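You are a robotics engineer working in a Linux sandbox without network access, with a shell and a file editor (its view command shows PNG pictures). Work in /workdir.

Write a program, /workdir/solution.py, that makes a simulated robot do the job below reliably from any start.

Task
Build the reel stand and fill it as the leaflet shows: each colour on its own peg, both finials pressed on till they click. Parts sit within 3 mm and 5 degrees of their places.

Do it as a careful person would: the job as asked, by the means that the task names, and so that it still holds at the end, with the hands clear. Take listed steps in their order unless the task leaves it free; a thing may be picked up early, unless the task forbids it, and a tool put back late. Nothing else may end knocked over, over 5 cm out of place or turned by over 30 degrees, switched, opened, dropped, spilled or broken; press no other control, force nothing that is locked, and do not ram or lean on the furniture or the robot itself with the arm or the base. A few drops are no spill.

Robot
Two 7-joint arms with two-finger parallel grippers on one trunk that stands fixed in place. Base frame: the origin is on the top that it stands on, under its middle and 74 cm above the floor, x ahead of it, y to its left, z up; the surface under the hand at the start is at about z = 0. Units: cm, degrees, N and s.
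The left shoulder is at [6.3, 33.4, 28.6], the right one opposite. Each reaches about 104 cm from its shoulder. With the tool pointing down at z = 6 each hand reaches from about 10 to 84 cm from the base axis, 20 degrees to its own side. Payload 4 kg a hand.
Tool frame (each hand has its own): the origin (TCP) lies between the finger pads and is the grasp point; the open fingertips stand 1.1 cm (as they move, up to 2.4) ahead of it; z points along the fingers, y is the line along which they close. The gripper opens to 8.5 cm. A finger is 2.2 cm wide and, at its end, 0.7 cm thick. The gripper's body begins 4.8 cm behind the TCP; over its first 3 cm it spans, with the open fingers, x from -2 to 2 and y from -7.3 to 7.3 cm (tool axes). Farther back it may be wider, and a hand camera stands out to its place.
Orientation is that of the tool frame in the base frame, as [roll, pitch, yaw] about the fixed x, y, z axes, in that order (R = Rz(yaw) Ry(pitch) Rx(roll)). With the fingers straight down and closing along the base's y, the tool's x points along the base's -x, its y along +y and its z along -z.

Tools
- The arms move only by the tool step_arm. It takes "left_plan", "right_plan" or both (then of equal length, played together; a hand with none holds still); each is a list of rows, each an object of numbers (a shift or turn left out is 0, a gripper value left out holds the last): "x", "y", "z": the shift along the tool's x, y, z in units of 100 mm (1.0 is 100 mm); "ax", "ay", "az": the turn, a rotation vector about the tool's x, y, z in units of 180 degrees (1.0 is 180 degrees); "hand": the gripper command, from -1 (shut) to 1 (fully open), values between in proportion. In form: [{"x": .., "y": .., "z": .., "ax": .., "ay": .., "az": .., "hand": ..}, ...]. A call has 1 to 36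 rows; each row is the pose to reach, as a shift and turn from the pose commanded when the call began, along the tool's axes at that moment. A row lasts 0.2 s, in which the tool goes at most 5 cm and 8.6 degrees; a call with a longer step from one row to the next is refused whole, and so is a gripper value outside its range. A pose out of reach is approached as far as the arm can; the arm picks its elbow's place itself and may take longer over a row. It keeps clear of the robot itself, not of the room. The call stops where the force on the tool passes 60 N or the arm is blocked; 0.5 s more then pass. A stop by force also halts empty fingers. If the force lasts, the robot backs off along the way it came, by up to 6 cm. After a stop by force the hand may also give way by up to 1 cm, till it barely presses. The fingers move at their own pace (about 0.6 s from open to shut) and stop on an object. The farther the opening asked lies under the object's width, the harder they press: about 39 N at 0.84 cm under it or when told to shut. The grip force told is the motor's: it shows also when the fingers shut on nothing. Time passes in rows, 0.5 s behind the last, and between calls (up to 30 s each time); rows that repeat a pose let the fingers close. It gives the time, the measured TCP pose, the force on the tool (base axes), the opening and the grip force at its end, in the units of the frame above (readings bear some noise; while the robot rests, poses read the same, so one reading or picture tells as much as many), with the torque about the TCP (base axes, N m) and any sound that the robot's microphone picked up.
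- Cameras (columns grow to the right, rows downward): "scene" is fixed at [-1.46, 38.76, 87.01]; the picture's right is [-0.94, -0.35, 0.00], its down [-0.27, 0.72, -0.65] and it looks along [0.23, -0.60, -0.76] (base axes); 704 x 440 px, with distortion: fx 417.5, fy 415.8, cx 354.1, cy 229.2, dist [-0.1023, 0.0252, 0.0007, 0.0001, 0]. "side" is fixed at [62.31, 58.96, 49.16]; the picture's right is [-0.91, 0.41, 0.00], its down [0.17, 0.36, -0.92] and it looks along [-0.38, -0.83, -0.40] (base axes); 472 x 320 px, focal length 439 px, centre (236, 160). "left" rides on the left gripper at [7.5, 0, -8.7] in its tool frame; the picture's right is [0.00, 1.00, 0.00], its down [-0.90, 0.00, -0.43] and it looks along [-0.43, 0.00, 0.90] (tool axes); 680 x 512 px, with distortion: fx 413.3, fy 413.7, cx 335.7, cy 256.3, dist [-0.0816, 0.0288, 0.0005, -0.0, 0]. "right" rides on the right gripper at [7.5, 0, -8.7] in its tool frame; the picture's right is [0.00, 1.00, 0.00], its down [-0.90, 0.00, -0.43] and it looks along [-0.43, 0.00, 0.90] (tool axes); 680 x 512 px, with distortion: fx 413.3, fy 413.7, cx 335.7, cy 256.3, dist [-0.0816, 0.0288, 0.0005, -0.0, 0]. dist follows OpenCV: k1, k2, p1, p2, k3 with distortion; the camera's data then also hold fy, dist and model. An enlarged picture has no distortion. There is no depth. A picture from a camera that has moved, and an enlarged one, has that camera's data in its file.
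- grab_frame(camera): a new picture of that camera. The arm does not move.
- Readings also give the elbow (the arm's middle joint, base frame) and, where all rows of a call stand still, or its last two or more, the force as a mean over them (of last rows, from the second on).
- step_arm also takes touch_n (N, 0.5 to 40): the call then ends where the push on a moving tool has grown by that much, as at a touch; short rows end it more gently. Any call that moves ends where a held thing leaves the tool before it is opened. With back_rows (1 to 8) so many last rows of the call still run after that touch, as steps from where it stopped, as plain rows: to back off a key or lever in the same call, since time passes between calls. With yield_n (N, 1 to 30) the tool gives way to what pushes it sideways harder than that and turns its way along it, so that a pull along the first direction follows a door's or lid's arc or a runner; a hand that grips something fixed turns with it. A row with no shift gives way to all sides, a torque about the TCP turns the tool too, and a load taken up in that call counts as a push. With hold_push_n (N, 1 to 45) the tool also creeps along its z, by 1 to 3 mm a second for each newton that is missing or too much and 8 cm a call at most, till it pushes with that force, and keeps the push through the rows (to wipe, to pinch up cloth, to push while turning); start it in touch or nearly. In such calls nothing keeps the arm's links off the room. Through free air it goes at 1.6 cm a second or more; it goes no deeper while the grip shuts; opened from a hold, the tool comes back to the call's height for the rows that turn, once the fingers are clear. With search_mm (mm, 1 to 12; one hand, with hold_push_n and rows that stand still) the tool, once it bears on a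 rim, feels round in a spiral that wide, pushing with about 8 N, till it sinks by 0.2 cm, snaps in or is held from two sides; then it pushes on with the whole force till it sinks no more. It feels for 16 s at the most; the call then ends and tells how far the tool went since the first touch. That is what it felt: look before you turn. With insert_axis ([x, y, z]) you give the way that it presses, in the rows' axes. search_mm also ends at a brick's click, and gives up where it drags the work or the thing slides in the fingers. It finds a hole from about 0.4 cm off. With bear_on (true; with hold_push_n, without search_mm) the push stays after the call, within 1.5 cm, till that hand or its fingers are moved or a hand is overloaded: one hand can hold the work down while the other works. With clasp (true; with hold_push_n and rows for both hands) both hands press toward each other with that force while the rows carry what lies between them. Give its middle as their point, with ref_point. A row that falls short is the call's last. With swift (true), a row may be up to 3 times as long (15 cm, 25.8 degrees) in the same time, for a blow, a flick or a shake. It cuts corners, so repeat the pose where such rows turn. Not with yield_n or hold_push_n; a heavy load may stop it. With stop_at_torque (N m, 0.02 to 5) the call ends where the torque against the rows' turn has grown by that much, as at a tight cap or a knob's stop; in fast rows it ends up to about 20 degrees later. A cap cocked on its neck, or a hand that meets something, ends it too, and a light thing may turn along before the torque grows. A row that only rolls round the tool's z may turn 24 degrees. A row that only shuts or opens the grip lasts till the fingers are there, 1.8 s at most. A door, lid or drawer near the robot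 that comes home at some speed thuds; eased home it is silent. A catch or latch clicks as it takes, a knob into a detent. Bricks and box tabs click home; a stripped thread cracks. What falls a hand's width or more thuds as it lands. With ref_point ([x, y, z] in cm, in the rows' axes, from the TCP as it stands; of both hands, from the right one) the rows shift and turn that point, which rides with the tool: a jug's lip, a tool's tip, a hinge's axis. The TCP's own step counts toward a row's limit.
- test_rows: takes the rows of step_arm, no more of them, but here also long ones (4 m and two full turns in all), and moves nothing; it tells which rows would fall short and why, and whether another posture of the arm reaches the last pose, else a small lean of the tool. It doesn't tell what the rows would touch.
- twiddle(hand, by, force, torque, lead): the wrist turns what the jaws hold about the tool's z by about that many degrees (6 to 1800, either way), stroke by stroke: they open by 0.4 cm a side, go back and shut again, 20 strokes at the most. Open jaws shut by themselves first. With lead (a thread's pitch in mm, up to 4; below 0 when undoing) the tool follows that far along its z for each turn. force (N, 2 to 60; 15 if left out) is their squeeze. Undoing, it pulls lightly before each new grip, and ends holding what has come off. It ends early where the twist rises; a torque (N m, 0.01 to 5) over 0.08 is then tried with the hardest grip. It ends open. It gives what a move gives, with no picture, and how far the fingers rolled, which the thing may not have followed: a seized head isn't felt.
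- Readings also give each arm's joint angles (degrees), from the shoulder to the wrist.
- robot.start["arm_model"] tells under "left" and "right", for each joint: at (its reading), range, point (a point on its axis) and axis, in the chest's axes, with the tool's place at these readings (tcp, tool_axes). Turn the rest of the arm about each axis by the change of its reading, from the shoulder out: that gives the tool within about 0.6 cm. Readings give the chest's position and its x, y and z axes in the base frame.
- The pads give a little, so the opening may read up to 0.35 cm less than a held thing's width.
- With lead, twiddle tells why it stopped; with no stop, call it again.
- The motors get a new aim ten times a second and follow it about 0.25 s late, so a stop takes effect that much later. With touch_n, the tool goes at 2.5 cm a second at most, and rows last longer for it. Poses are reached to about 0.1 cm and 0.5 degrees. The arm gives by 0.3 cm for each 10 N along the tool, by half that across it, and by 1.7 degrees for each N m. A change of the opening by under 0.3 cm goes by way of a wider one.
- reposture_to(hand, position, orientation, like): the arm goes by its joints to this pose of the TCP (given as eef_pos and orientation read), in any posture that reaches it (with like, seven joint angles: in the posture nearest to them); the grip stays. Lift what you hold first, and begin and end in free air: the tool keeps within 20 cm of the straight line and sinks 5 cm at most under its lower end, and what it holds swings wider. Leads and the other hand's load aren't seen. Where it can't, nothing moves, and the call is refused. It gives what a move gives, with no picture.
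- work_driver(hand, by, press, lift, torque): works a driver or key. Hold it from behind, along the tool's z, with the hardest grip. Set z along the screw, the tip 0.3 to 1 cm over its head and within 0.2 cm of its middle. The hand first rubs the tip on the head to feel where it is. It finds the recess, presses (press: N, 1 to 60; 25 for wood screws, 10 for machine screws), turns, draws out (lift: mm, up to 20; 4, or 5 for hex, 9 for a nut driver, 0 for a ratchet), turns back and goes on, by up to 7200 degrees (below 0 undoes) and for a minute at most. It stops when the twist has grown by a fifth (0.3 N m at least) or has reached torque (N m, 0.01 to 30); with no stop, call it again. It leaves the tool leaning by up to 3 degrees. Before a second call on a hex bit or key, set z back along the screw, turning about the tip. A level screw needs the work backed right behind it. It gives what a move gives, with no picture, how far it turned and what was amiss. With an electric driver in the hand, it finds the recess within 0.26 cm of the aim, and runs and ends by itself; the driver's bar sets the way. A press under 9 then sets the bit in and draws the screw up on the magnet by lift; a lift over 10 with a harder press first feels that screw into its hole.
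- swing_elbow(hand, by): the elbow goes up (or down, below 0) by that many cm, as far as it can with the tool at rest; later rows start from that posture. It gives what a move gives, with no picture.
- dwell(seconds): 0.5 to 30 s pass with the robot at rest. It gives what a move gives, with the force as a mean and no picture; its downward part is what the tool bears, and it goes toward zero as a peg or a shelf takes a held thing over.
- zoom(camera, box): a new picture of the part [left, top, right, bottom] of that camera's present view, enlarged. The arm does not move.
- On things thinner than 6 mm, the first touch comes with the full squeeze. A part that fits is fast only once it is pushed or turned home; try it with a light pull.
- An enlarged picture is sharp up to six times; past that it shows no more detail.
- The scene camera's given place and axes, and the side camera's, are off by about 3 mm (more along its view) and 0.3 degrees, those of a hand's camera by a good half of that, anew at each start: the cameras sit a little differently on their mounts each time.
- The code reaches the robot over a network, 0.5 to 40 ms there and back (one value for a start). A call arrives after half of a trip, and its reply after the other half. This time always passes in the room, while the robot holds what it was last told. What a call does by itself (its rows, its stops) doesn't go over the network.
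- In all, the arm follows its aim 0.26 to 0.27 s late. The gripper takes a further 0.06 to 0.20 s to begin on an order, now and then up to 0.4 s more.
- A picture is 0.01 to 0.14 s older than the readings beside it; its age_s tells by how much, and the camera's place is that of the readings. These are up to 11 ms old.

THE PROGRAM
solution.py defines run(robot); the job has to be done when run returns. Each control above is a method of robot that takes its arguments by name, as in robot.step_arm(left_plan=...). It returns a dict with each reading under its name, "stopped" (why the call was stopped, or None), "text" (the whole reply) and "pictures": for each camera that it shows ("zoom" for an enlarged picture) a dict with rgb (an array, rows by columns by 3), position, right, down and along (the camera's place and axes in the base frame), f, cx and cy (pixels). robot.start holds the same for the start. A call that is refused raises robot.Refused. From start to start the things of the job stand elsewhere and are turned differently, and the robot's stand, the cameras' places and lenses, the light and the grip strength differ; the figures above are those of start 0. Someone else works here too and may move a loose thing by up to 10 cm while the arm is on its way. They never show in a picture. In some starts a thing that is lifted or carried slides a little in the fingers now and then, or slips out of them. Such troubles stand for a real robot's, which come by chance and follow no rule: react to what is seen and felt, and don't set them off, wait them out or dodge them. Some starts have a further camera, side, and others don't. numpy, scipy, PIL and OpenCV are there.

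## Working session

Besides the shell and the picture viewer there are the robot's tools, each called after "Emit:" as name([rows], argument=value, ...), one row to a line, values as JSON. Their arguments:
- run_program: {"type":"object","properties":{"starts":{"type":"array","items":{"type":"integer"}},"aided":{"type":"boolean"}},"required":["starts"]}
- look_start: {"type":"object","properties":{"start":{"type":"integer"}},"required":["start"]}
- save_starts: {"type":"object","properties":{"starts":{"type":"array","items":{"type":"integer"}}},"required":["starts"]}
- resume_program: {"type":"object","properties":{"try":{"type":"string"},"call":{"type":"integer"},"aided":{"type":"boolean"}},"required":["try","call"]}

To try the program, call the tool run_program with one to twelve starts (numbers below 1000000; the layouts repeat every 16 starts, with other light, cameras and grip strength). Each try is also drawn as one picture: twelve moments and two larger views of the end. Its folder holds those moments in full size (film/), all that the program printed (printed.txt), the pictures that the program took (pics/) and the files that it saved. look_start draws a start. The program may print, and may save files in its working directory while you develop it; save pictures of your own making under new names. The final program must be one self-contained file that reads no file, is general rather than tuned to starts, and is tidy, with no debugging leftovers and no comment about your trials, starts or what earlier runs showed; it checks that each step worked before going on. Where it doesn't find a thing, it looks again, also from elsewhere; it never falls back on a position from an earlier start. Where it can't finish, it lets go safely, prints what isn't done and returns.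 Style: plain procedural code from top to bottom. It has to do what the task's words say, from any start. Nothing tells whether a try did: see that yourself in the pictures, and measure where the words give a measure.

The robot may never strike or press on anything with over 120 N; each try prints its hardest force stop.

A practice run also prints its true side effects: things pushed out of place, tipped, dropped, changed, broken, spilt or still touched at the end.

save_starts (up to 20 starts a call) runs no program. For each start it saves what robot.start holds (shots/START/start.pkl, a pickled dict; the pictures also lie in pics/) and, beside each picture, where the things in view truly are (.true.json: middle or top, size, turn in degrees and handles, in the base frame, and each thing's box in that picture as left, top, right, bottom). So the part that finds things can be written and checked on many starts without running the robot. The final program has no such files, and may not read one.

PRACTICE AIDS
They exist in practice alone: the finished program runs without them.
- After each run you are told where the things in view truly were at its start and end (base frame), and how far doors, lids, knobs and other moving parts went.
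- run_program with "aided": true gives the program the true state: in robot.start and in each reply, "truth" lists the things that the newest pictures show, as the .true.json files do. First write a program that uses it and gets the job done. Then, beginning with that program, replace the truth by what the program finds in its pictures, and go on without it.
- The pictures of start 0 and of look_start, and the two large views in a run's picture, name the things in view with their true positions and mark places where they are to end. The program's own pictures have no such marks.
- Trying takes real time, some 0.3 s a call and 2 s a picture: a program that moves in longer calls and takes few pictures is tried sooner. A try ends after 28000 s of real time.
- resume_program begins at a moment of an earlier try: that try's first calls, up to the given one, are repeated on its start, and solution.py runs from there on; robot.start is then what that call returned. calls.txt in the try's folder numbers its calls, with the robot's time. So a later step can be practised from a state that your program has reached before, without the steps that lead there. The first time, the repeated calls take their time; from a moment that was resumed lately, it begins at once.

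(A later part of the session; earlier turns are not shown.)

```bash
cd /workdir && cat src/30_pictures.py src/40_finding.py
```

```text
# ------------------------------------------------------------------------------------------ pictures


def make_view(hand, picture):
    told = shift(*picture["position"])
    told[:3, :3] = Rotation.from_matrix(np.c_[picture["right"], picture["down"], picture["along"]]).as_matrix()
    view = {"hand": hand, "rgb": np.ascontiguousarray(picture["rgb"], np.uint8), "told": told,
            "focal": np.array([picture["f"], picture.get("fy", picture["f"])]),
            "middle": np.array([picture["cx"], picture["cy"]]), "dist": np.array(picture.get("dist", np.zeros(5)), float),
            "opening": ARMS[hand]["opening"], "other_arm": arm_balls(OTHER[hand])}
    return calibrated(view)


def calibrated(view):
    arm = ARMS[view["hand"]]
    view["camera"] = shift(*arm["offset"]) @ view["told"] @ arm["mount"]
    view["tool"] = shift(*arm["offset"]) @ view["told"] @ inverse(MOUNT)
    view["edges"] = None
    return view


def look(robot, hand):
    """A picture of this hand's camera, once the arm is at rest."""
    note(robot.dwell(seconds=0.5))
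    view = make_view(hand, robot.grab_frame(camera=hand)["pictures"][hand])
    ARMS[hand]["bias"] = ARMS[hand]["reading"][:3, 3] - view["tool"][:3, 3]
    return view


def to_pixels(view, points):
    """Pixels of points given in the camera's frame."""
    depth = np.maximum(points[..., 2], 0.01)
    x, y = np.clip(points[..., 0] / depth, -3, 3), np.clip(points[..., 1] / depth, -3, 3)
    k1, k2, p1, p2, k3 = view["dist"]
    square = np.minimum(x * x + y * y, 1.6)
    gain = 1 + square * (k1 + square * (k2 + square * k3))
    return np.stack([x * gain + 2 * p1 * x * y + p2 * (square + 2 * x * x),
                     y * gain + p1 * (square + 2 * y * y) + 2 * p2 * x * y], -1) * view["focal"] + view["middle"]


def project(view, points):
    return to_pixels(view, carry(inverse(view["camera"]), points))


def rays_through(view, pixels):
    lens = np.array([[view["focal"][0], 0, view["middle"][0]], [0, view["focal"][1], view["middle"][1]], [0, 0, 1]])
    flat = cv2.undistortPoints(np.vstack([pixels, [0, 0]]).astype(float)[:, None], lens, view["dist"])[:-1, 0]
    return np.c_[flat, np.ones(len(flat))] @ view["camera"][:3, :3].T


def in_picture(view, pixels, border=4):
    height, width = view["rgb"].shape[:2]
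    return (pixels >= border).all(-1) & (pixels < np.array([width, height]) - 1 - border).all(-1)


def sample(image, pixels, method=cv2.INTER_LINEAR):
    grid = pixels.reshape(-1, pixels.shape[-2], 2).astype(np.float32)
    values = cv2.remap(image, grid, None, method, borderMode=cv2.BORDER_REPLICATE)
    return values.reshape(pixels.shape[:-1] + image.shape[2:]).astype(np.float32)


def behind_solids(eye, points, pose, solids, margin):
    """Which points these solids, grown by the margin, hide from the eye."""
    back = inverse(pose)
    start = carry(back, points)
    ray = carry(back, eye) - start
    ray = np.where(np.abs(ray) < 1e-9, 1e-9, ray)
    hidden = np.zeros(len(points), bool)
    for solid in solids:
        offset, half = start - solid[:3], solid[3:6] + margin
        bounds = np.stack([(-half - offset) / ray, (half - offset) / ray])
        enter, leave = bounds.min(0).max(1), bounds.max(0).min(1)
        if solid[6]:
            a, b = (ray[:, :2] ** 2).sum(1), (ray[:, :2] * offset[:, :2]).sum(1)
            root = np.sqrt(np.maximum(b * b - a * ((offset[:, :2] ** 2).sum(1) - half[0] ** 2), 0))
            enter, leave = np.maximum(enter, (-b - root) / a), np.minimum(leave, (-b + root) / a)
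        hidden |= np.maximum(enter, 0) < np.minimum(leave, 1)
    return hidden


def behind_balls(eye, points, balls):
    ray, middles = points - eye, balls[:, :3] - eye
    along, square = ray @ middles.T, (ray ** 2).sum(1)[:, None]
    share = np.clip(along / square, 0, 1)
    return ((middles ** 2).sum(1) - 2 * share * along + share ** 2 * square < balls[:, 3] ** 2).any(1)


def unhidden(eye, points, others, margin):
    """Which points none of these bodies hides from the eye."""
    shown = np.ones(len(points), bool)
    rays = unit(points - eye)
    for pose, solids in others:
        middles = carry(pose, solids[:, :3]) - eye
        middle = middles.mean(0)
        size = (np.linalg.norm(middles - middle, axis=1) + np.linalg.norm(solids[:, 3:6] + margin, axis=1)).max()
        near = shown & (middle @ middle - (rays @ middle) ** 2 < size ** 2)
        if near.any():
            shown[near] = ~behind_solids(eye, points[near], pose, solids, margin)
    return shown


def in_sight(view, points, others, margin=0.04):
    """Which points lie in the picture and behind neither the robot nor the other bodies."""
    eye = view["camera"][:3, 3]
    fingers = carried_balls(view["tool"], finger_balls(view["opening"]) + [0, 0, 0, 0.13])
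    shown = in_picture(view, project(view, points))
    shown[shown] = unhidden(eye, points[shown], others, margin) & unhidden(eye, points[shown], [(np.eye(4), TRUNK)], -0.5)
    shown[shown] = ~behind_balls(eye, points[shown], np.vstack([fingers, view["other_arm"]]))
    return shown


# ------------------------------------------------------------------------------------------ fitting edges


def edge_points(edges, pose):
    """Points and directions of edge samples in a camera's frame, given the part's pose in that frame."""
    points, directions = carry(pose, edges[:, :3]), edges[:, 3:6] @ pose[:3, :3].T
    return points + edges[:, 6:7] * unit(np.cross(points, directions)), directions


def shown_edges(view, kind, pose, others):
    """The edge samples of a part that this view should show."""
    edges = EDGES[kind]
    points = carry(view["camera"], edge_points(edges, inverse(view["camera"]) @ pose)[0])
    return edges[in_sight(view, points, others) & unhidden(view["camera"][:3, 3], points, [(pose, SOLIDS[kind])], -0.015)]


def find_edges(view, edges, pose, reach):
    """For each sample the picture's edge within reach (pixels): its pixel, its normal and its strength."""
    points, directions = edge_points(edges, pose)
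    pixels = to_pixels(view, points)
    along = unit(to_pixels(view, points + 0.01 * directions) - pixels)
    normals = np.c_[along[:, 1], -along[:, 0]]
    steps = np.arange(-np.ceil(reach) - 1.5, np.ceil(reach) + 1.6, 0.5)
    grid = pixels[:, None] + steps[None, :, None] * normals[:, None]
    profile = np.sqrt(sum(sample(view["rgb"], grid + side * along[:, None], cv2.INTER_CUBIC)
                          for side in (-1.5, -0.5, 0.5, 1.5)) / 4 + 10)
    slope, steps = profile[:, 3:] - profile[:, :-3], steps[3:] - 0.75
    strength = np.linalg.norm(slope, axis=2) * (edges[:, 7:8] * slope.sum(2) >= 0)
    before, peak, after = strength[:, :-2], strength[:, 1:-1], strength[:, 2:]
    merit = np.minimum(peak, 2.5) * ((peak >= before) & (peak > after)) / (1 + (steps[1:-1] / reach) ** 2)
    rows, best = np.arange(len(edges)), merit.argmax(1)
    before, peak, after = before[rows, best], peak[rows, best], after[rows, best]
    offsets = steps[1:-1][best] + 0.25 * np.clip((after - before) / (2 * peak - before - after + 1e-6), -1, 1)
    return pixels + offsets[:, None] * normals, normals, np.where(merit[rows, best] > 0, peak, 0)


def fit_edges(sightings, spread, reaches):
    """Finds the numbers (near zero, by spread) that lay edges best on pictures.

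    A sighting is (view, edges, function from the numbers to the edges' pose in the camera's frame); reaches
    are the distances in cm over which edges are sought, round by round. Gives the numbers, their
    uncertainty, the share of the samples that lie on an edge, and the count of samples.
    """
    sightings = [sighting for sighting in sightings if len(sighting[1])]
    spread = np.array(spread, float)
    free = np.flatnonzero(spread)
    numbers, doubt = np.zeros(len(spread)), spread.copy()
    if not sightings:
        return numbers, doubt, 0.0, 0
    scales = [view["focal"][0] / np.median(carry(place(numbers), edges[:, :3])[:, 2]) for view, edges, place in sightings]
    for reach in reaches:
        found = [find_edges(view, edges, place(numbers), max(2.0, reach * scale))
                 for (view, edges, place), scale in zip(sightings, scales)]

        def misses(values):
            return np.concatenate([((to_pixels(view, edge_points(edges, place(values))[0]) - pixels) * normals).sum(1)
                                   for (view, edges, place), (pixels, normals, _) in zip(sightings, found)])

        trust = np.clip((np.concatenate([strength for _, _, strength in found]) - 0.2) / 0.6, 0, 1)
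        scale = np.concatenate([np.full(len(edges), s) for (_, edges, _), s in zip(sightings, scales)])
        miss = misses(numbers)
        slopes = np.stack([(misses(numbers + 1e-3 * np.eye(len(spread))[i]) - miss) / 1e-3 for i in free], 1)
        noise, change = np.maximum(0.6, 0.02 * scale), np.zeros(len(free))
        for narrowing in (1, 0.5, 0.3, 0.2, 0.2):
            width = np.maximum(noise, narrowing * reach * scale)
            weights = trust / (1 + ((miss + slopes @ change) / width) ** 2) ** 1.5 / noise ** 2
            normal = slopes.T @ (slopes * weights[:, None]) + np.diag(spread[free] ** -2.0)
            change = -np.linalg.solve(normal, slopes.T @ (weights * miss) + numbers[free] / spread[free] ** 2)
        numbers[free] += change
    doubt[free] = np.sqrt(np.diag(np.linalg.inv(normal)))
    hits = trust * (np.abs(misses(numbers)) < np.maximum(1.0, 0.04 * scale))
    return numbers, doubt, hits.mean(), len(hits)


def nudged(pose, numbers, pivot):
    """The pose shifted and turned along the axes of the pivot frame."""
    return pivot @ shift(*numbers[:3]) @ turn(*numbers[3:6]) @ inverse(pivot) @ pose


def fit_parts(views, parts, others, pivot, spread, reaches):
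    """Fits parts (kind, pose) that move as one. Gives their motion, and the rest as fit_edges does."""
    motion = np.eye(4)
    for rounds in (reaches, reaches[-2:]):
        sightings = []
        for view in views:
            back = inverse(view["camera"])
            for kind, pose in parts:
                mates = [(motion @ place, SOLIDS[mate]) for mate, place in parts if place is not pose]
                sightings.append((view, shown_edges(view, kind, motion @ pose, others + mates),
                                  lambda numbers, back=back, pose=motion @ pose, pivot=motion @ pivot:
                                  back @ nudged(pose, numbers, pivot)))
        numbers, doubt, share, count = fit_edges(sightings, spread, rounds)
        motion = nudged(motion, numbers, motion @ pivot)
    return motion, doubt, share, count

# ------------------------------------------------------------------------------------------ finding parts

CELL, BINS = 0.25, 24
LEAST_SHARE = {"base": 0.4, "cheek": 0.6, "rail": 0.65, "bar": 0.7, "reel": 0.5, "finial": 0.72, "leaflet": 0.6}


def on_table(kind):
    """The spread of a fit in which a part may slide and turn on the table."""
    return 1.0, 1.0, 0.0, 0.0, 0.0, 0.0 if kind in ROUND else 10.0


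def on_level(eyes, rays, z):
    return eyes + rays * (z - eyes[..., 2:]) / rays[..., 2:]


def picture_edges(view):
    """For each edge pixel of a picture: the eye, the ray through it, and a ray one pixel farther along the edge."""
    image = cv2.GaussianBlur(np.sqrt(view["rgb"] + np.float32(10)), (0, 0), 0.7)
    across, down = (cv2.Sobel(image, cv2.CV_32F, *order) for order in ((1, 0), (0, 1)))
    rows, columns = np.nonzero(cv2.Canny(np.int16(100 * across), np.int16(100 * down), 130, 220, L2gradient=True))
    slopes = np.stack([across[rows, columns], down[rows, columns]], -1)
    slope = unit(slopes[np.arange(len(rows)), (slopes ** 2).sum(2).argmax(1)])
    eye, pixels = view["camera"][:3, 3], np.c_[columns, rows]
    rays, ahead = rays_through(view, pixels), rays_through(view, pixels + np.c_[-slope[:, 1], slope[:, 0]])
    keep = unit(rays)[:, 2] < -0.5
    keep[keep] = in_sight(view, on_level(eye, rays[keep], 2), [])
    return np.stack([0 * rays + eye, rays, ahead], 1)[keep]


def open_edges(views, known):
    """The edges in these views that no known body explains."""
    edges = []
    for view in views:
        if view["edges"] is None:
            view["edges"] = picture_edges(view)
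        floor = on_level(view["edges"][:, 0], view["edges"][:, 1], 0)
        edges.append(view["edges"][unhidden(view["camera"][:3, 3], floor, known, 0.2)])
    return np.concatenate(edges)


def guesses(edges, kind, most):
    """Rough poses at which such a part may stand on the table, by how much of its outline these edges show."""
    outline = OUTLINES[kind]
    if len(edges) < 20:
        return []
    floor = on_level(edges[:, 0], edges[:, 1], 0)[:, :2]
    rim = int(np.linalg.norm(outline[:, :2], axis=1).max() / CELL) + 2
    corner, size = floor.min(0), (np.ptp(floor, axis=0) / CELL).astype(int) + 1
    maps = {}
    for z in set(outline[:, 2]):
        points, ahead = (on_level(edges[:, 0], edges[:, i], z)[:, :2] for i in (1, 2))
        cells = np.clip(np.round((points - corner) / CELL).astype(int) + rim, 0, size + 2 * rim - 1)
        grid = np.zeros((BINS, *size + 2 * rim), np.uint8)
        for slack in (-0.7, 0, 0.7):
            grid[np.round(bearing(*(ahead - points).T) * BINS / 360 + slack).astype(int) % BINS, cells[:, 0], cells[:, 1]] = 1
        lighter = np.array([cv2.dilate(plane, np.ones((3, 3), np.uint8)) for plane in grid]) + grid
        darker = np.roll(lighter, BINS // 2, 0)
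        maps.update({(z, 1): lighter, (z, -1): darker, (z, 0): np.maximum(lighter, darker)})
    best, best_yaw = np.zeros(size, np.uint8), np.zeros(size, np.int16)
    for yaw in YAWS[kind]:
        cells = np.round(carry(turn(z=yaw), outline[:, :3])[:, :2] / CELL).astype(int) + rim
        bins = np.round((bearing(*outline[:, 3:5].T) + yaw) * BINS / 360).astype(int) % BINS
        votes = np.zeros(size, np.uint8)
        for (i, j), k, z, shade in zip(cells, bins, outline[:, 2], outline[:, 7]):
            votes += maps[z, shade][k, i:i + size[0], j:j + size[1]]
        best_yaw[votes > best] = yaw
        best = np.maximum(best, votes)
    poses = []
    while len(poses) < most and best.max() > 0.7 * len(outline):
        i, j = np.unravel_index(best.argmax(), size)
        poses.append(shift(*corner + CELL * np.array([i, j])) @ turn(z=best_yaw[i, j]))
        cv2.circle(best, (int(j), int(i)), int(1.5 / CELL), 0, -1)
    return poses


def find(views, kind, last_poses):
    """Where the views show, beside the known bodies, the parts of this kind that were last at these poses."""
    known, wanted = bodies() + held_bodies() + room(), len(last_poses)
    fits = []
    for guess in guesses(open_edges(views, known), kind, wanted + 8) + last_poses[:2]:
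        motion, doubt, share, count = fit_parts(views, [(kind, guess)], known, guess, on_table(kind), (0.6, 0.3, 0.15))
        if share > LEAST_SHARE[kind] and count > 35 and doubt[:2].max() < 0.2:
            fits.append((share * count / (count + 0.5 * len(EDGES[kind])), motion @ guess))
    found = []
    for merit, pose in sorted(fits, key=lambda fit: -fit[0]):
        inside = carry(pose, SOLIDS[kind][:, :3] if kind == "leaflet" else part_balls(kind)[:, :3])
        if len(found) < wanted and all(distance_to(place, solids, inside).min() > 0.2 for place, solids in known):
            dbg("found", kind, pose[:3, 3], float(merit))
            found.append(pose)
            known.append((pose, SOLIDS[kind]))
    return found


def find_walls(views):
    """Takes the strongest long line at the back of the table, and that at its right, for the foot of a wall."""
    edges = open_edges(views, bodies() + WORLD["leaflets"])
    points, ahead = (on_level(edges[:, 0], edges[:, i], 0) for i in (1, 2))
    parts = np.array([pose[:3, 3] for pose, _ in bodies()])
    WORLD["walls"] = []
    for heading, nearest in ((0, 62), (-90, 40)):
        local, along = carry(turn(z=-heading), points), unit(carry(turn(z=-heading), ahead - points))
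        nearest = max(nearest, carry(turn(z=-heading), parts)[:, 0].max() + 2)
        cells = np.unique(np.round(local[(np.abs(along[:, 0]) < 0.15) & (local[:, 0] > nearest), :2]).astype(int), axis=0)
        lengths = np.bincount(cells[:, 0], minlength=1)
        if lengths.max() >= 12:
            distance = np.flatnonzero(lengths >= 0.7 * lengths.max())[0] - 0.5
            dbg("wall", heading, distance, lengths.max())
            WORLD["walls"].append((turn(z=heading), np.array([box(distance, distance + 60, -150, 150, -10, 150)])))


def tint_of(views, pose):
    """The tint of the label of the reel that stands here."""
    spokes = carry(pose, np.stack([ring(0, 0, REEL_TOP, r, 24)[:, :3] for r in (0.8, 0.95, 1.1, 1.33, 1.37, 1.4, 1.43)], 1))
    tints = []
    for view in views:
        shown = in_sight(view, spokes[:, -1] + 0.1 * pose[:3, 2], bodies())
        if shown.sum() >= 6:
            colours = np.log(np.maximum(sample(view["rgb"], project(view, spokes[shown]), cv2.INTER_CUBIC), 0) + 5)
            label, rim = np.median(colours[:, :3], (0, 1)), np.median(colours[:, 3:].max(1), 0)
            tints.append([label[0] - label[1], label[2] - label[1], (label - rim).mean()])
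    return np.median(tints, 0) if tints else None


def things_of(kind, *states):
    return [thing for thing in THINGS if thing["kind"] == kind and (not states or thing["state"] in states)]


def claim(views, kinds=tuple(COUNTS)):
    """Finds in these views what it can of the things whose place isn't known."""
    for kind in kinds:
        lost = things_of(kind, "lost")
        poses = find(views, kind, [thing["pose"] for thing in lost]) if lost else []
        tints = [tint_of(views, pose) if kind == "reel" else np.zeros(3) for pose in poses]
        costs = [[0.3 if thing["tint"] is None or tint is None else np.linalg.norm(thing["tint"] - tint) for tint in tints]
                 for thing in lost]
        for i, j in zip(*linear_sum_assignment(np.reshape(costs, (len(lost), len(poses))))):
            if lost[i]["tint"] is None:
                lost[i]["tint"] = tints[j]
            if lost[i]["tint"] is not None:
                lost[i].update(pose=poses[j], state="loose")


def calibrate(views, things):
    """Finds how each camera sits on its hand, and each arm on the table, from all views of these things."""
    sightings = []
    for view in views:
        first = 9 * list(SIDES).index(view["hand"])
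        for i, thing in enumerate(things):
            def place(numbers, view=view, first=first, at=18 + 3 * i, pose=thing["pose"]):
                offset, slide, tilt = numbers[first:first + 9].reshape(3, 3)
                camera = shift(*offset) @ view["told"] @ shift(*slide) @ turn(*tilt)
                return inverse(camera) @ pose @ shift(*numbers[at:at + 2]) @ turn(z=numbers[at + 2])

            sightings.append((view, shown_edges(view, thing["kind"], thing["pose"], bodies([thing])), place))
    spread = [0.12, 0.12, 0.12, 0.18, 0.18, 0.3, 0.2, 0.2, 0.2] * 2 + [1, 1, 3] * len(things)
    numbers, _, share, _ = fit_edges(sightings, spread, (0.5, 0.3, 0.2, 0.1))
    dbg("calibration", numbers[:18], share)
    for hand, (offset, slide, tilt) in zip(SIDES, numbers[:18].reshape(2, 3, 3)):
        ARMS[hand].update(offset=offset, mount=shift(*slide) @ turn(*tilt))
    for thing, (x, y, yaw) in zip(things, numbers[18:].reshape(-1, 3)):
        thing["pose"] = thing["pose"] @ shift(x, y) @ turn(z=yaw)
    for view in views:
        calibrated(view)


def see_loose(view):
    """Checks the places of the loose things in this view. True if none has moved."""
    steady, doubtful = True, []
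    for thing in THINGS:
        if thing["state"] == "loose" and gap_between(thing["pose"], view["camera"]) < 1.7 * view["camera"][2, 3]:
            kind, pose = thing["kind"], thing["pose"]
            motion, doubt, share, count = fit_parts([view], [(kind, pose)], bodies([thing]) + held_bodies() + room(), pose,
                                                    0.3 * np.array(on_table(kind)), (0.5, 0.25, 0.1))
            if count > 35 and share > 0.75:
                thing["pose"] = motion @ pose
            elif count > 35:
                dbg("doubtful", kind, pose[:2, 3], float(share), count)
                thing["state"] = "lost"
                doubtful.append((thing, pose, share))
    claim([view])
    for thing, pose, share in doubtful:
        if share > 0.4:
            thing["state"] = "loose"
        steady = steady and thing["state"] == "loose" and gap_between(thing["pose"], pose) < 0.6
    return steady


def see_stand(view):
    """Fits the stand as a whole, and then each part that carries others. False if it isn't where it was."""
    placed = [thing for thing in THINGS if thing["state"] == "placed"]
    motion, doubt, share, count = fit_parts(
        [view], [(thing["kind"], thing["pose"]) for thing in placed], bodies(placed) + held_bodies() + room(),
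        stand_pose(), (0.5, 0.5, 0.1, 0, 0, 3), (0.8, 0.4, 0.2, 0.1))
    dbg("stand", (motion @ stand_pose() - stand_pose())[:3, 3], turn_of(motion)[2], doubt[[0, 1, 2, 5]], float(share), count)
    if share < 0.45:
        return False
    level = shift(z=-motion[2, 3])
    view["camera"] = level @ view["camera"]
    for thing in placed:
        thing["pose"] = level @ motion @ thing["pose"]
    for thing in placed:
        if thing["kind"] not in ROUND:
            motion, _, share, count = fit_parts([view], [(thing["kind"], thing["pose"])], bodies([thing]) + held_bodies(),
                                                thing["pose"], (0.05, 0.05, 0, 0, 0, 0.3), (0.15, 0.1))
            if share > 0.6 and count > 40:
                thing["pose"] = motion @ thing["pose"]
    return True


def see_load(view):
    """Fits where the held part sits in the fingers. False if it isn't seen there."""
    thing, tool = ARMS[view["hand"]]["holds"], view["tool"]
    pivot, best = tool @ shift(z=1.4), (0.45, None)
    for slide in ((0, 0, 0), (0, 0.6, 0), (0.5, 0, 0), (-0.5, 0, 0), (0, 0, 12), (0, 0, -12), (0, 1.2, 0), (0, -0.6, 0)):
        pose = nudged(tool @ thing["in_hand"], (slide[0], 0, slide[1], 0, slide[2], 0), pivot)
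        motion, doubt, share, count = fit_parts([view], [(thing["kind"], pose)], [], pivot, (0.3, 0.15, 0.3, 0.5, 4, 0.7),
                                                (0.4, 0.2, 0.1, 0.05))
        if share > best[0]:
            best = (share, inverse(tool) @ motion @ pose)
        if share > 0.7:
            break
    if best[1] is not None:
        dbg("load", (best[1] - thing["in_hand"])[:3, 3], turn_of(best[1] @ inverse(thing["in_hand"])), doubt, float(best[0]), count)
        thing["in_hand"] = best[1]
    return best[1] is not None
```

```bash
cd /workdir && cat src/50_survey.py src/60_planning.py
```

```text
# ------------------------------------------------------------------------------------------ looking around

LOOKOUT_HEIGHT = 38.0


def stand_pose():
    return THINGS[0]["pose"]


def park(robot, hand):
    """Takes this arm up and away from the stand."""
    arm = ARMS[hand]
    poses = np.array([tool_pose(carry(shift(*shoulder(hand)[:2]) @ turn(z=swing), [30, 0, 43]), swing + spin)
                      for swing in range(-80, 81, 10) for spin in (0, 90, -90)])
    merits = np.linalg.norm(poses[:, :2, 3] - [45, stand_pose()[1, 3]], axis=1) + SIDES[hand] * poses[:, 1, 3]
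    free = clearance(hand, poses, arm["opening"], load_balls(hand)) > 4
    for pose in poses[free][np.argsort(-merits[free], kind="stable")][:9]:
        arm["parked"] = arm["parked"] or travel(robot, hand, pose)


def go(robot, hand, goal, opening=None):
    """Travels to the goal, once the other arm has made way."""
    park(robot, OTHER[hand])
    ARMS[hand]["parked"] = False
    return travel(robot, hand, goal, opening)


def lookouts(hand, points, weights, heading):
    """Poses high over the table from which this hand's camera sees these points, each with its merit."""
    middle, foot = np.average(points, 0, weights), shoulder(hand)[:2]
    poses, merits = [], []
    for spin in range(-180, 180, 30):
        for pitch in (10, -5, 25):
            pose = tool_pose((0, 0, LOOKOUT_HEIGHT), heading + spin, pitch)
            camera = pose @ MOUNT
            spot = (middle - on_level(camera[:3, 3], camera[:3, :3] @ [0, -0.15, 1], 0))[:2] - foot
            pose[:2, 3] = foot + unit(spot) * np.clip(np.linalg.norm(spot), 28, 58)
            poses.append(pose)
            merits.append(-abs(spin) / 400 - abs(pitch - 10) / 200)
    poses = np.array(poses)
    free = (joint_room(hand, poses) > 3) & (poses[:, 0, 3] < 55)
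    free[free] = clearance(hand, poses[free], ARMS[hand]["opening"], load_balls(hand), [OTHER[hand]]) > 3
    rated = []
    for pose, merit in zip(poses[free], np.array(merits)[free]):
        view = dict(WORLD["first"][hand], camera=pose @ MOUNT, tool=pose, other_arm=np.zeros((0, 4)))
        rated.append((merit + np.average(well_seen(view, points), weights=weights), hand, pose))
    return rated


def well_seen(view, points):
    return in_sight(view, points, bodies() + room()) & (unit(points - view["camera"][:3, 3])[:, 2] < -0.72)


def look_over(robot, hands, points, weights, heading):
    """A view of these points from above, with the camera's side near this heading. None if there is no way."""
    rated = [lookout for hand in hands for lookout in lookouts(hand, points, weights, heading)]
    for _, hand, pose in sorted(rated, key=lambda lookout: -lookout[0])[:6]:
        if go(robot, hand, pose, FULL_OPENING if ARMS[hand]["holds"] is None else None):
            return look(robot, hand)
    return None


def patch(x, y, half, z=3.0):
    """Points on a square, a little above the table."""
    steps = np.arange(-half, half + 0.1, 3)
    return np.array([[x + i, y + j, z] for i in steps for j in steps])


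def search(robot, near, views, kinds=tuple(COUNTS), looks=9):
    """Looks for the lost things from ever new places, first where it hasn't seen the table near this point."""
    table = patch(near[0], near[1], 72)
    table = table[(table[:, 0] > -6) & (table[:, 0] < 72)]
    for pose, solids in room() + [(np.eye(4), TRUNK)]:
        table = table[distance_to(pose, solids, table) > 1]
    weights = np.exp(-np.linalg.norm(table[:, :2] - near[:2], axis=1) / 14)
    for pose, solids in bodies():
        weights[distance_to(pose, solids, table) < 0.5] = 0
    for view in views:
        weights[well_seen(view, table)] *= 0.05
    for count in range(looks):
        if not any(things_of(kind, "lost") for kind in kinds):
            break
        close = np.linalg.norm(table[::7, None] - table, axis=2) < 16
        chosen = close[(close @ weights).argmax()]
        hands = [hand for hand, arm in ARMS.items() if arm["holds"] is not None] or list(ARMS)
        view = look_over(robot, hands, table[chosen], weights[chosen], 90 - 100 * count)
        weights[chosen] *= 0.4
        if view is not None:
            views.append(view)
            weights[well_seen(view, table)] *= 0.1
            claim([view], kinds)
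            claim(views, kinds)


def survey(robot):
    """Finds the parts, the leaflets and the walls, and calibrates the cameras. False if there is no base."""
    views = list(WORLD["first"].values())
    search(robot, stand_pose()[:3, 3], views, ["base"])
    if THINGS[0]["state"] == "lost":
        return False
    x, y = stand_pose()[:2, 3]
    for hand, ahead, aside, heading in (("left", 5, 12, 0), ("left", 5, 8, 90), ("left", 5, 32, 90), ("left", 0, 12, -90),
                                        ("right", 8, -10, 90), ("right", 8, -36, 90), ("right", 12, -20, 0),
                                        ("right", 5, -12, -100)):
        points = patch(x + ahead, y + aside, 12, 8)
        view = look_over(robot, [hand], points, np.ones(len(points)), heading)
        if view is not None:
            views.append(view)
            find_walls(views)
    calibrate(views, THINGS[:1])
    WORLD["walls"] = []
    WORLD["leaflets"] = [(pose, SOLIDS["leaflet"]) for pose in find(views, "leaflet", [np.eye(4)])]
    claim(views, ["cheek", "rail"])
    calibrate(views, [thing for thing in THINGS if thing["state"] == "loose"])
    claim(views)
    find_walls(views)
    search(robot, stand_pose()[:3, 3], views)
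    left_end = max(carry(pose, solids[:, :3])[:, 1].max() for pose, solids in bodies())
    WORLD["unknown"] = [(np.eye(4), np.array([box(-20, 80, left_end + 18, left_end + 90, 0, 34)])),
                        (np.eye(4), np.array([box(53, 80, left_end + 5, left_end + 20, 0, 27)]))]
    return True
# ------------------------------------------------------------------------------------------ choosing grasps

HOVER = 9.0
# How far over its seat each part first meets what it goes onto.
ENTRIES = {"cheek": BASE_TOP - SLOT_FLOOR, "rail": PIN_LENGTH, "reel": PEG_TOP - RAIL_TOP, "bar": PIN_TOP - POST_TOP,
           "finial": PIN_TOP - POST_TOP - BAR_TOP}
# Grips of each part: the pads' middle (x, y), the height of their lowest corner, how far they reach past
# their middle, the camera's side, the width gripped, and how much this grip is avoided.
GRIPS = {
    "cheek": [(0, -0.3, 2.0, 1.5, -90, 1.8, 0), (0, 0, 3.0, 1.0, -90, 1.8, 0.1), (0, 2.7, 5.2, 1.1, -90, 1.8, 0.15),
              (0, 7.5, 10.8, 1.3, -90, 1.8, 0.4), (0, 7.5, 10.8, 1.3, 0, 2.0, 0.6), (0, 7.5, 10.8, 1.3, 180, 2.0, 0.6)],
    "rail": [(0, 0, 0.3, 0.45, 0, 3.6, 0), (3.0, 0, 0.3, 0.45, 0, 3.6, 0.3), (-3.0, 0, 0.3, 0.45, 0, 3.6, 0.3)],
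    "bar": [(4.6, 0, 0.4, 0.9, 0, 1.8, 0), (7.0, 0, 0.4, 0.9, 0, 1.8, 0.4), (4.6, 0, 1.2, 0.5, 0, 1.8, 0.5)],
    "reel": [(0, 0, 2.0, 1.2, 0, 2.9, 0), (0, 0, 2.8, 0.8, 0, 2.9, 0.2)],
    "finial": [(0, 0, 0.5, 1.2, 0, 2.16, 0)],
}
PITCHES = (0, 12, -12, 24, -24, 36, -36, 48, -48, 60, -60)
SPINS = {"cheek": [0], "rail": [0, 180], "bar": [0, 180], "reel": range(0, 360, 15), "finial": range(0, 360, 15)}


def grasps(kind):
    """The tool's poses in a part's frame, each with its width and its cost, the cheapest first."""
    found = []
    for x, y, low, reach, heading, width, cost in GRIPS[kind]:
        hand = np.vstack([finger_balls(width + 1), HAND_BALLS])
        for pitch in PITCHES:
            height = low + reach * np.cos(np.radians(pitch)) + 1.1 * abs(np.sin(np.radians(pitch)))
            pose = tool_pose((x, y, height), heading, pitch) @ shift(z=reach - fingertip(width))
            if (distance_to(np.eye(4), SOLIDS[kind], carry(pose, hand[:, :3])) - hand[:, 3]).min() > 0.3:
                found.append((cost + abs(pitch) / 120 + (pitch < 0) * 0.05, width, pose))
    return sorted(found, key=lambda grasp: grasp[0])


def gaps_above(hand, poses, opening, thing):
    """For each pose, the hand's least clearance there and on the way straight up."""
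    chain = np.array([shift(z=rise) @ pose for pose in poses for rise in (0, 1.2, 2.5, 4.5, 6.5, HOVER)])
    return clearance(hand, chain, opening, but=[thing, OTHER[hand]]).reshape(len(poses), -1).min(1)


def best_spin(hand, place, grasp, opening, thing):
    """The merit and the turn of the best way to hold a part at this place; the merit is negative if there is none."""
    spins = np.array([turn(z=spin) for spin in SPINS[thing["kind"]]])
    poses = place @ spins @ grasp
    rooms = np.minimum(joint_room(hand, poses), joint_room(hand, shift(z=HOVER) @ poses))
    able = (rooms > 0) & (poses[:, 2, 2] < -0.45) & (np.abs(poses[:, 2, 1]) < 0.15)
    if not able.any():
        return -1, None
    gaps = gaps_above(hand, poses[able], opening, thing)
    eyes = (shift(z=HOVER) @ poses[able] @ MOUNT)[:, :3, 3]
    shown = unhidden(poses[0, :3, 3], eyes, bodies([thing]) + [(np.eye(4), TRUNK)], 0.5)
    merits = np.where(gaps > 0.05, 2 * np.minimum(gaps, 0.5) + 0.02 * np.minimum(gaps, 3) + 0.3 * shown
                      + 0.05 * np.minimum(rooms[able], 6) + 0.001 * rooms[able], -1)
    merits -= np.abs(postures(hand, poses[able])[0][:, 6]) / 3000
    return merits.max(), spins[able][merits.argmax()]


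def plan_move(thing, start, goal):
    """The best hand and grasp to take a part from one place to another, or None."""
    best, best_merit = None, -np.inf
    for number, (cost, width, grasp) in enumerate(grasps(thing["kind"])):
        for hand in ARMS:
            price = 2 * cost + 0.5 * ARMS[hand]["parked"]
            if 3.4 - price <= best_merit or (hand, number) in thing["failed"]:
                continue
            taking, take_spin = best_spin(hand, start, grasp, width + 0.7, thing)
            giving, give_spin = best_spin(hand, goal, grasp, width + 0.5, thing) if taking > 0 else (-1, None)
            if giving > 0 and taking + giving - price > best_merit:
                best_merit = taking + giving - price
                best = {"hand": hand, "width": width, "grasp": grasp, "take_spin": take_spin, "give_spin": give_spin,
                        "merit": best_merit, "key": (hand, number)}
    return best


def free_spots(thing, near):
    """Upright poses for a part on free places of the table, the nearest to this point first."""
    balls = part_balls(thing["kind"])[::3]
    spots = patch(near[0], near[1], 45, 0)
    spots = spots[(spots[:, 0] > 12) & (spots[:, 0] < 62)]
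    poses = np.array([shift(*spot) @ turn(z=yaw) for spot in spots[np.argsort(np.linalg.norm(spots - near, axis=1))]
                      for yaw in ([0] if thing["kind"] in ROUND else [0, 90, 180, 270])])
    points = balls[:, :3] @ poses[:, :3, :3].swapaxes(1, 2) + poses[:, None, :3, 3]
    for pose, solids in bodies([thing]) + room() + WORLD["unknown"] + [(np.eye(4), TRUNK)]:
        free = (distance_to(pose, solids, points) - balls[:, 3]).min(1) > 3.5
        poses, points = poses[free], points[free]
    return poses


def widest_opening(hand, pose, width, thing):
    for extra in (2.4, 1.6, 1.0, 0.7):
        if gaps_above(hand, [pose], width + extra, thing)[0] > extra / 4:
            break
    return width + extra
```

```bash
cd /workdir && cat src/70_handling.py src/80_begin.py
```

```text
# ------------------------------------------------------------------------------------------ taking and placing


def rise(robot, hand, height, pace=2.0):
    return glide(robot, hand, shift(z=height) @ aimed_pose(hand), pace)


def still_held(hand):
    """Whether the fingers are still on the part. If not, it counts as lost from here on."""
    arm = ARMS[hand]
    if arm["holds"] is not None and arm["opening"] < 1.0:
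        thing, arm["holds"] = arm["holds"], None
        pose = hand_pose(hand) @ thing["in_hand"]
        thing.update(state="lost", pose=shift(*pose[:2, 3]) @ turn(z=bearing(*pose[:2, 0])))
        print(f"A {thing['kind']} has slipped out of the fingers.")
    return arm["holds"] is not None


def take(robot, thing, plan):
    """Looks at a part from close by, grips it and lifts it. False if the plan has to be made anew."""
    hand, width, arm = plan["hand"], plan["width"], ARMS[plan["hand"]]
    grasp, planned = plan["take_spin"] @ plan["grasp"], thing["pose"]
    if not go(robot, hand, shift(z=HOVER) @ planned @ grasp, width + 2.4):
        thing["failed"].append(plan["key"])
        return False
    steady = see_loose(look(robot, hand))
    if not steady or thing["state"] != "loose" or gap_between(thing["pose"], planned) > 0.6:
        return False
    pose = thing["pose"] @ grasp
    set_opening(robot, hand, widest_opening(hand, pose, width, thing))
    if glide(robot, hand, pose, 1.0, touch_n=6)["stopped"] or gap_between(hand_pose(hand), pose) > 0.5:
        thing["failed"].append(plan["key"])
    else:
        settle(robot, hand, pose)
        set_opening(robot, hand, 0)
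        if -0.6 < arm["opening"] - width < 0.2:
            thing.update(state="held", in_hand=inverse(hand_pose(hand)) @ thing["pose"] @ plan["take_spin"])
            arm["holds"] = thing
        else:
            set_opening(robot, hand, max(arm["opening"], width) + 0.8)
    glide(robot, hand, shift(z=HOVER) @ pose)
    return still_held(hand)


def release(robot, hand, width, state):
    """Lets the held part go where it stands, and lifts the hand off it."""
    arm = ARMS[hand]
    thing, arm["holds"] = arm["holds"], None
    thing.update(state=state, pose=hand_pose(hand) @ thing["in_hand"])
    set_opening(robot, hand, min(widest_opening(hand, hand_pose(hand), width, thing), width + 1.6))
    rise(robot, hand, HOVER)


def set_down(robot, plan, spot):
    """Stands the held part on a free spot of the table."""
    hand, thing = plan["hand"], ARMS[plan["hand"]]["holds"]
    spot = spot @ plan["give_spin"]
    if not go(robot, hand, shift(z=HOVER) @ spot @ inverse(thing["in_hand"])) or not still_held(hand):
        return
    see_load(look(robot, hand))
    glide(robot, hand, shift(z=2) @ spot @ inverse(thing["in_hand"]))
    glide(robot, hand, shift(z=-0.6) @ spot @ inverse(thing["in_hand"]), 0.3, touch_n=3)
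    if still_held(hand):
        release(robot, hand, plan["width"], "loose")
        thing.update(pose=spot, failed=[])
        see_loose(look(robot, hand))


def seat_pose(step):
    """Where a step's part belongs, by where the parts that carry it were last seen."""
    places = [under["thing"]["pose"] @ inverse(under["seat"]) @ step["seat"] for under in step["on"]]
    left, right = carry(places[0], [-SLOT_X, 0, 0]), carry(places[-1], [SLOT_X, 0, 0])
    return shift(*(left + right) / 2) @ turn(z=bearing(*(right - left)[:2]))


def over_seat(step, plan, height):
    """The tool's pose that holds the part this high over its seat."""
    return shift(z=height) @ seat_pose(step) @ plan["give_spin"] @ inverse(ARMS[plan["hand"]]["holds"]["in_hand"])


def height_left(step, plan):
    return hand_pose(plan["hand"])[2, 3] - over_seat(step, plan, 0)[2, 3]


def sight_in(robot, hand):
    """Measures the stand and the held part in one picture."""
    view = look(robot, hand)
    return still_held(hand) and see_stand(view) and see_load(view)


def insert(robot, step, plan):
    """Carries the held part over its seat and lowers it home."""
    hand, entry = plan["hand"], ENTRIES[step["kind"]]
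    if not go(robot, hand, over_seat(step, plan, HOVER)):
        if still_held(hand):
            ARMS[hand]["holds"]["failed"].append(plan["key"])
        return False
    for attempt in range(4):
        if not sight_in(robot, hand):
            return False
        glide(robot, hand, over_seat(step, plan, entry + 1.0))
        settle(robot, hand, over_seat(step, plan, entry + 0.6))
        if not sight_in(robot, hand):
            return False
        settle(robot, hand, over_seat(step, plan, entry + 0.15))
        settle(robot, hand, over_seat(step, plan, entry - 0.2))
        dbg("entry", (hand_pose(hand) - over_seat(step, plan, entry - 0.2))[:3, 3], turn_of(hand_pose(hand) @ inverse(over_seat(step, plan, 0))))
        glide(robot, hand, over_seat(step, plan, -0.4), 0.3, touch_n=7)
        if not still_held(hand):
            return False
        dbg("left", height_left(step, plan))
        if height_left(step, plan) > entry - 0.35:
            push(robot, hand, 10, search_mm=3)
            dbg("searched", height_left(step, plan))
        if step["kind"] == "finial" or 0.2 < height_left(step, plan) < entry - 0.35:
            push(robot, hand, 30 if step["kind"] == "finial" else 15)
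            dbg("pushed", height_left(step, plan))
        if not still_held(hand):
            return False
        if height_left(step, plan) < 0.25:
            return True
        rise(robot, hand, HOVER - height_left(step, plan), 1.0)
    return False


def push(robot, hand, force, **options):
    """Bears straight down with this force."""
    pose = aimed_pose(hand)
    reply = follow(robot, hand, [pose] * 8, hold_push_n=force, insert_axis=(-pose[2, :3]).tolist(), **options)
    ARMS[hand]["aim"] = ARMS[hand]["reading"]
    return reply


def seated(view, step):
    """Whether the view shows the step's part home on its seat."""
    thing, pose = step["thing"], seat_pose(step)
    spread = (0.05, 0.05, 0.5, 0, 0, 0) if step["kind"] in ROUND else (0.05, 0.05, 0.5, 1.5, 1.5, 0.3)
    motion, doubt, share, count = fit_parts([view], [(step["kind"], pose)], bodies([thing]), pose, spread, (0.5, 0.25, 0.1))
    points = carry(pose, EDGES[step["kind"]][:, :3])
    off = np.linalg.norm(carry(motion, points) - points, axis=1).max()
    dbg("seated", step["name"], (motion @ pose - pose)[:3, 3], turn_of(motion), float(off), doubt[2], float(share), count)
    return share > 0.5 and off < 0.3
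# ------------------------------------------------------------------------------------------ the job


def begin(reply):
    """Sets up what is known before the first move."""
    THINGS[:] = [{"kind": kind, "state": "lost", "pose": shift(30), "tint": None, "failed": []}
                 for kind, count in COUNTS.items() for _ in range(count)]
    for hand in SIDES:
        ARMS[hand] = {"bias": np.zeros(3), "offset": np.zeros(3), "mount": np.eye(4), "holds": None, "parked": False}
    note(reply)
    for arm in ARMS.values():
        arm["aim"] = arm["reading"]
    WORLD.update(leaflets=[], walls=[], unknown=[], first={hand: make_view(hand, reply["pictures"][hand]) for hand in SIDES})


def leaflet_steps():
    """The leaflet's steps in their order, each with its seat in the stand's frame and the steps that it rests on."""
    def step(name, kind, seat, on):
        return {"name": name, "kind": kind, "seat": seat, "on": on, "thing": None}

    base = dict(step("base", "base", np.eye(4), []), thing=THINGS[0])
    cheeks = [step(f"{side} cheek", "cheek", shift(-sign * SLOT_X, 0, SLOT_FLOOR), [base]) for side, sign in SIDES.items()]
    rails = [step(f"{row} rail", "rail", shift(0, y, SLOT_FLOOR + z), cheeks)
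             for row, (y, z) in zip(("top", "middle", "bottom"), STEPS)]
    reels = [step(f"{colour} reel", "reel", rails[i // 4]["seat"] @ shift(PEGS_X[i % 4], 0, RAIL_TOP), [rails[i // 4]])
             for i, colour in enumerate(TINTS)]
    bar = step("top bar", "bar", shift(0, POST_Y, SLOT_FLOOR + POST_TOP), cheeks)
    finials = [step(f"{side} finial", "finial", cheek["seat"] @ shift(0, POST_Y, POST_TOP + BAR_TOP), [cheek])
               for side, cheek in zip(SIDES, cheeks)]
    return cheeks + rails[::-1] + reels + [bar] + finials


def candidates(step):
    """The loose parts that can serve for a step."""
    if step["kind"] != "reel":
        return things_of(step["kind"], "loose")
    reels = [reel for reel in things_of("reel") if reel["tint"] is not None]
    costs = np.array([[((reel["tint"] - tint) ** 2).sum() for reel in reels] for tint in TINTS.values()])
    return [reels[j] for i, j in zip(*linear_sum_assignment(costs))
            if step["name"].startswith(list(TINTS)[i]) and reels[j]["state"] == "loose"]


def choose(step, goal):
    """The part that is best taken to this goal, and the plan for it (None if it needs a new grip on the way)."""
    plans = [(thing, plan_move(thing, thing["pose"], goal)) for thing in candidates(step)]
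    return max(plans, key=lambda pair: -99 if pair[1] is None else pair[1]["merit"], default=(None, None))


def choose_front(steps):
    """The base is the same both ways round: its front is the side toward the robot, unless that cramps the arms."""
    options = []
    for pose in (stand_pose(), stand_pose() @ turn(z=180)):
        before = [dict(thing) for thing in THINGS]
        merit = 2 * pose[0, 1]
        for step in steps:
            thing, plan = choose(step, pose @ step["seat"])
            merit += -3 if plan is None else plan["merit"]
            if thing is not None:
                thing.update(state="placed", pose=pose @ step["seat"])
        for thing, saved in zip(THINGS, before):
            thing.update(saved)
        options.append((merit, pose))
    THINGS[0].update(state="placed", pose=max(options, key=lambda option: option[0])[1])


def plan_stopover(thing, goal):
    """A spot on the table from which the part can be taken to its goal, and the plan to bring it there."""
    best = (-np.inf, None, None)
    for spot in free_spots(thing, (thing["pose"][:3, 3] + goal[:3, 3]) / 2 * [1, 1, 0])[:250:5]:
        plans = [plan_move(thing, thing["pose"], spot), plan_move(thing, spot, goal)]
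        if None not in plans and plans[0]["merit"] + plans[1]["merit"] > best[0] + 0.2:
            best = (plans[0]["merit"] + plans[1]["merit"], spot, plans[0])
    return best[1:]


def put_away(robot, plan):
    """Stands whatever the hand still holds on the nearest free spot."""
    hand = plan["hand"]
    thing = ARMS[hand]["holds"]
    for spot in free_spots(thing, hand_pose(hand)[:3, 3] * [1, 1, 0]) if still_held(hand) else []:
        merit, spin = best_spin(hand, spot, inverse(thing["in_hand"]), plan["width"] + 1.6, thing)
        if merit > 1:
            set_down(robot, dict(plan, give_spin=spin), spot)
        if not still_held(hand):
            return


def do_step(robot, step):
    """Puts a step's part on its seat. True once it is seen there."""
    for _ in range(8):
        for thing in THINGS:
            if thing["state"] == "lost":
                search(robot, thing["pose"][:3, 3], [], [thing["kind"]], 4)
        thing, plan = choose(step, seat_pose(step))
        if thing is None:
            return False
        spot = None
        if plan is None:
            spot, plan = plan_stopover(thing, seat_pose(step))
        if plan is None:
            return False
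        dbg("STEP", step["name"], plan["hand"], plan["key"], thing["pose"][:2, 3], None if spot is None else spot[:2, 3])
        if not take(robot, thing, plan):
            continue
        if spot is not None:
            set_down(robot, plan, spot)
        elif insert(robot, step, plan):
            release(robot, plan["hand"], plan["width"], "placed")
            step["thing"], thing["pose"] = thing, seat_pose(step)
            view = look(robot, plan["hand"])
            if see_stand(view) and seated(view, step):
                return True
            print("not seated", step["name"])
            return True
        put_away(robot, plan)
    return False


def run(robot):
    begin(robot.start)
    steps = leaflet_steps()
    if survey(robot):
        choose_front(steps)
        while steps and do_step(robot, steps[0]):
            steps.pop(0)
    for hand in ARMS:
        park(robot, hand)
    print("Not done: " + ", ".join(step["name"] for step in steps) if steps else "The reel stand is built and filled.")
```

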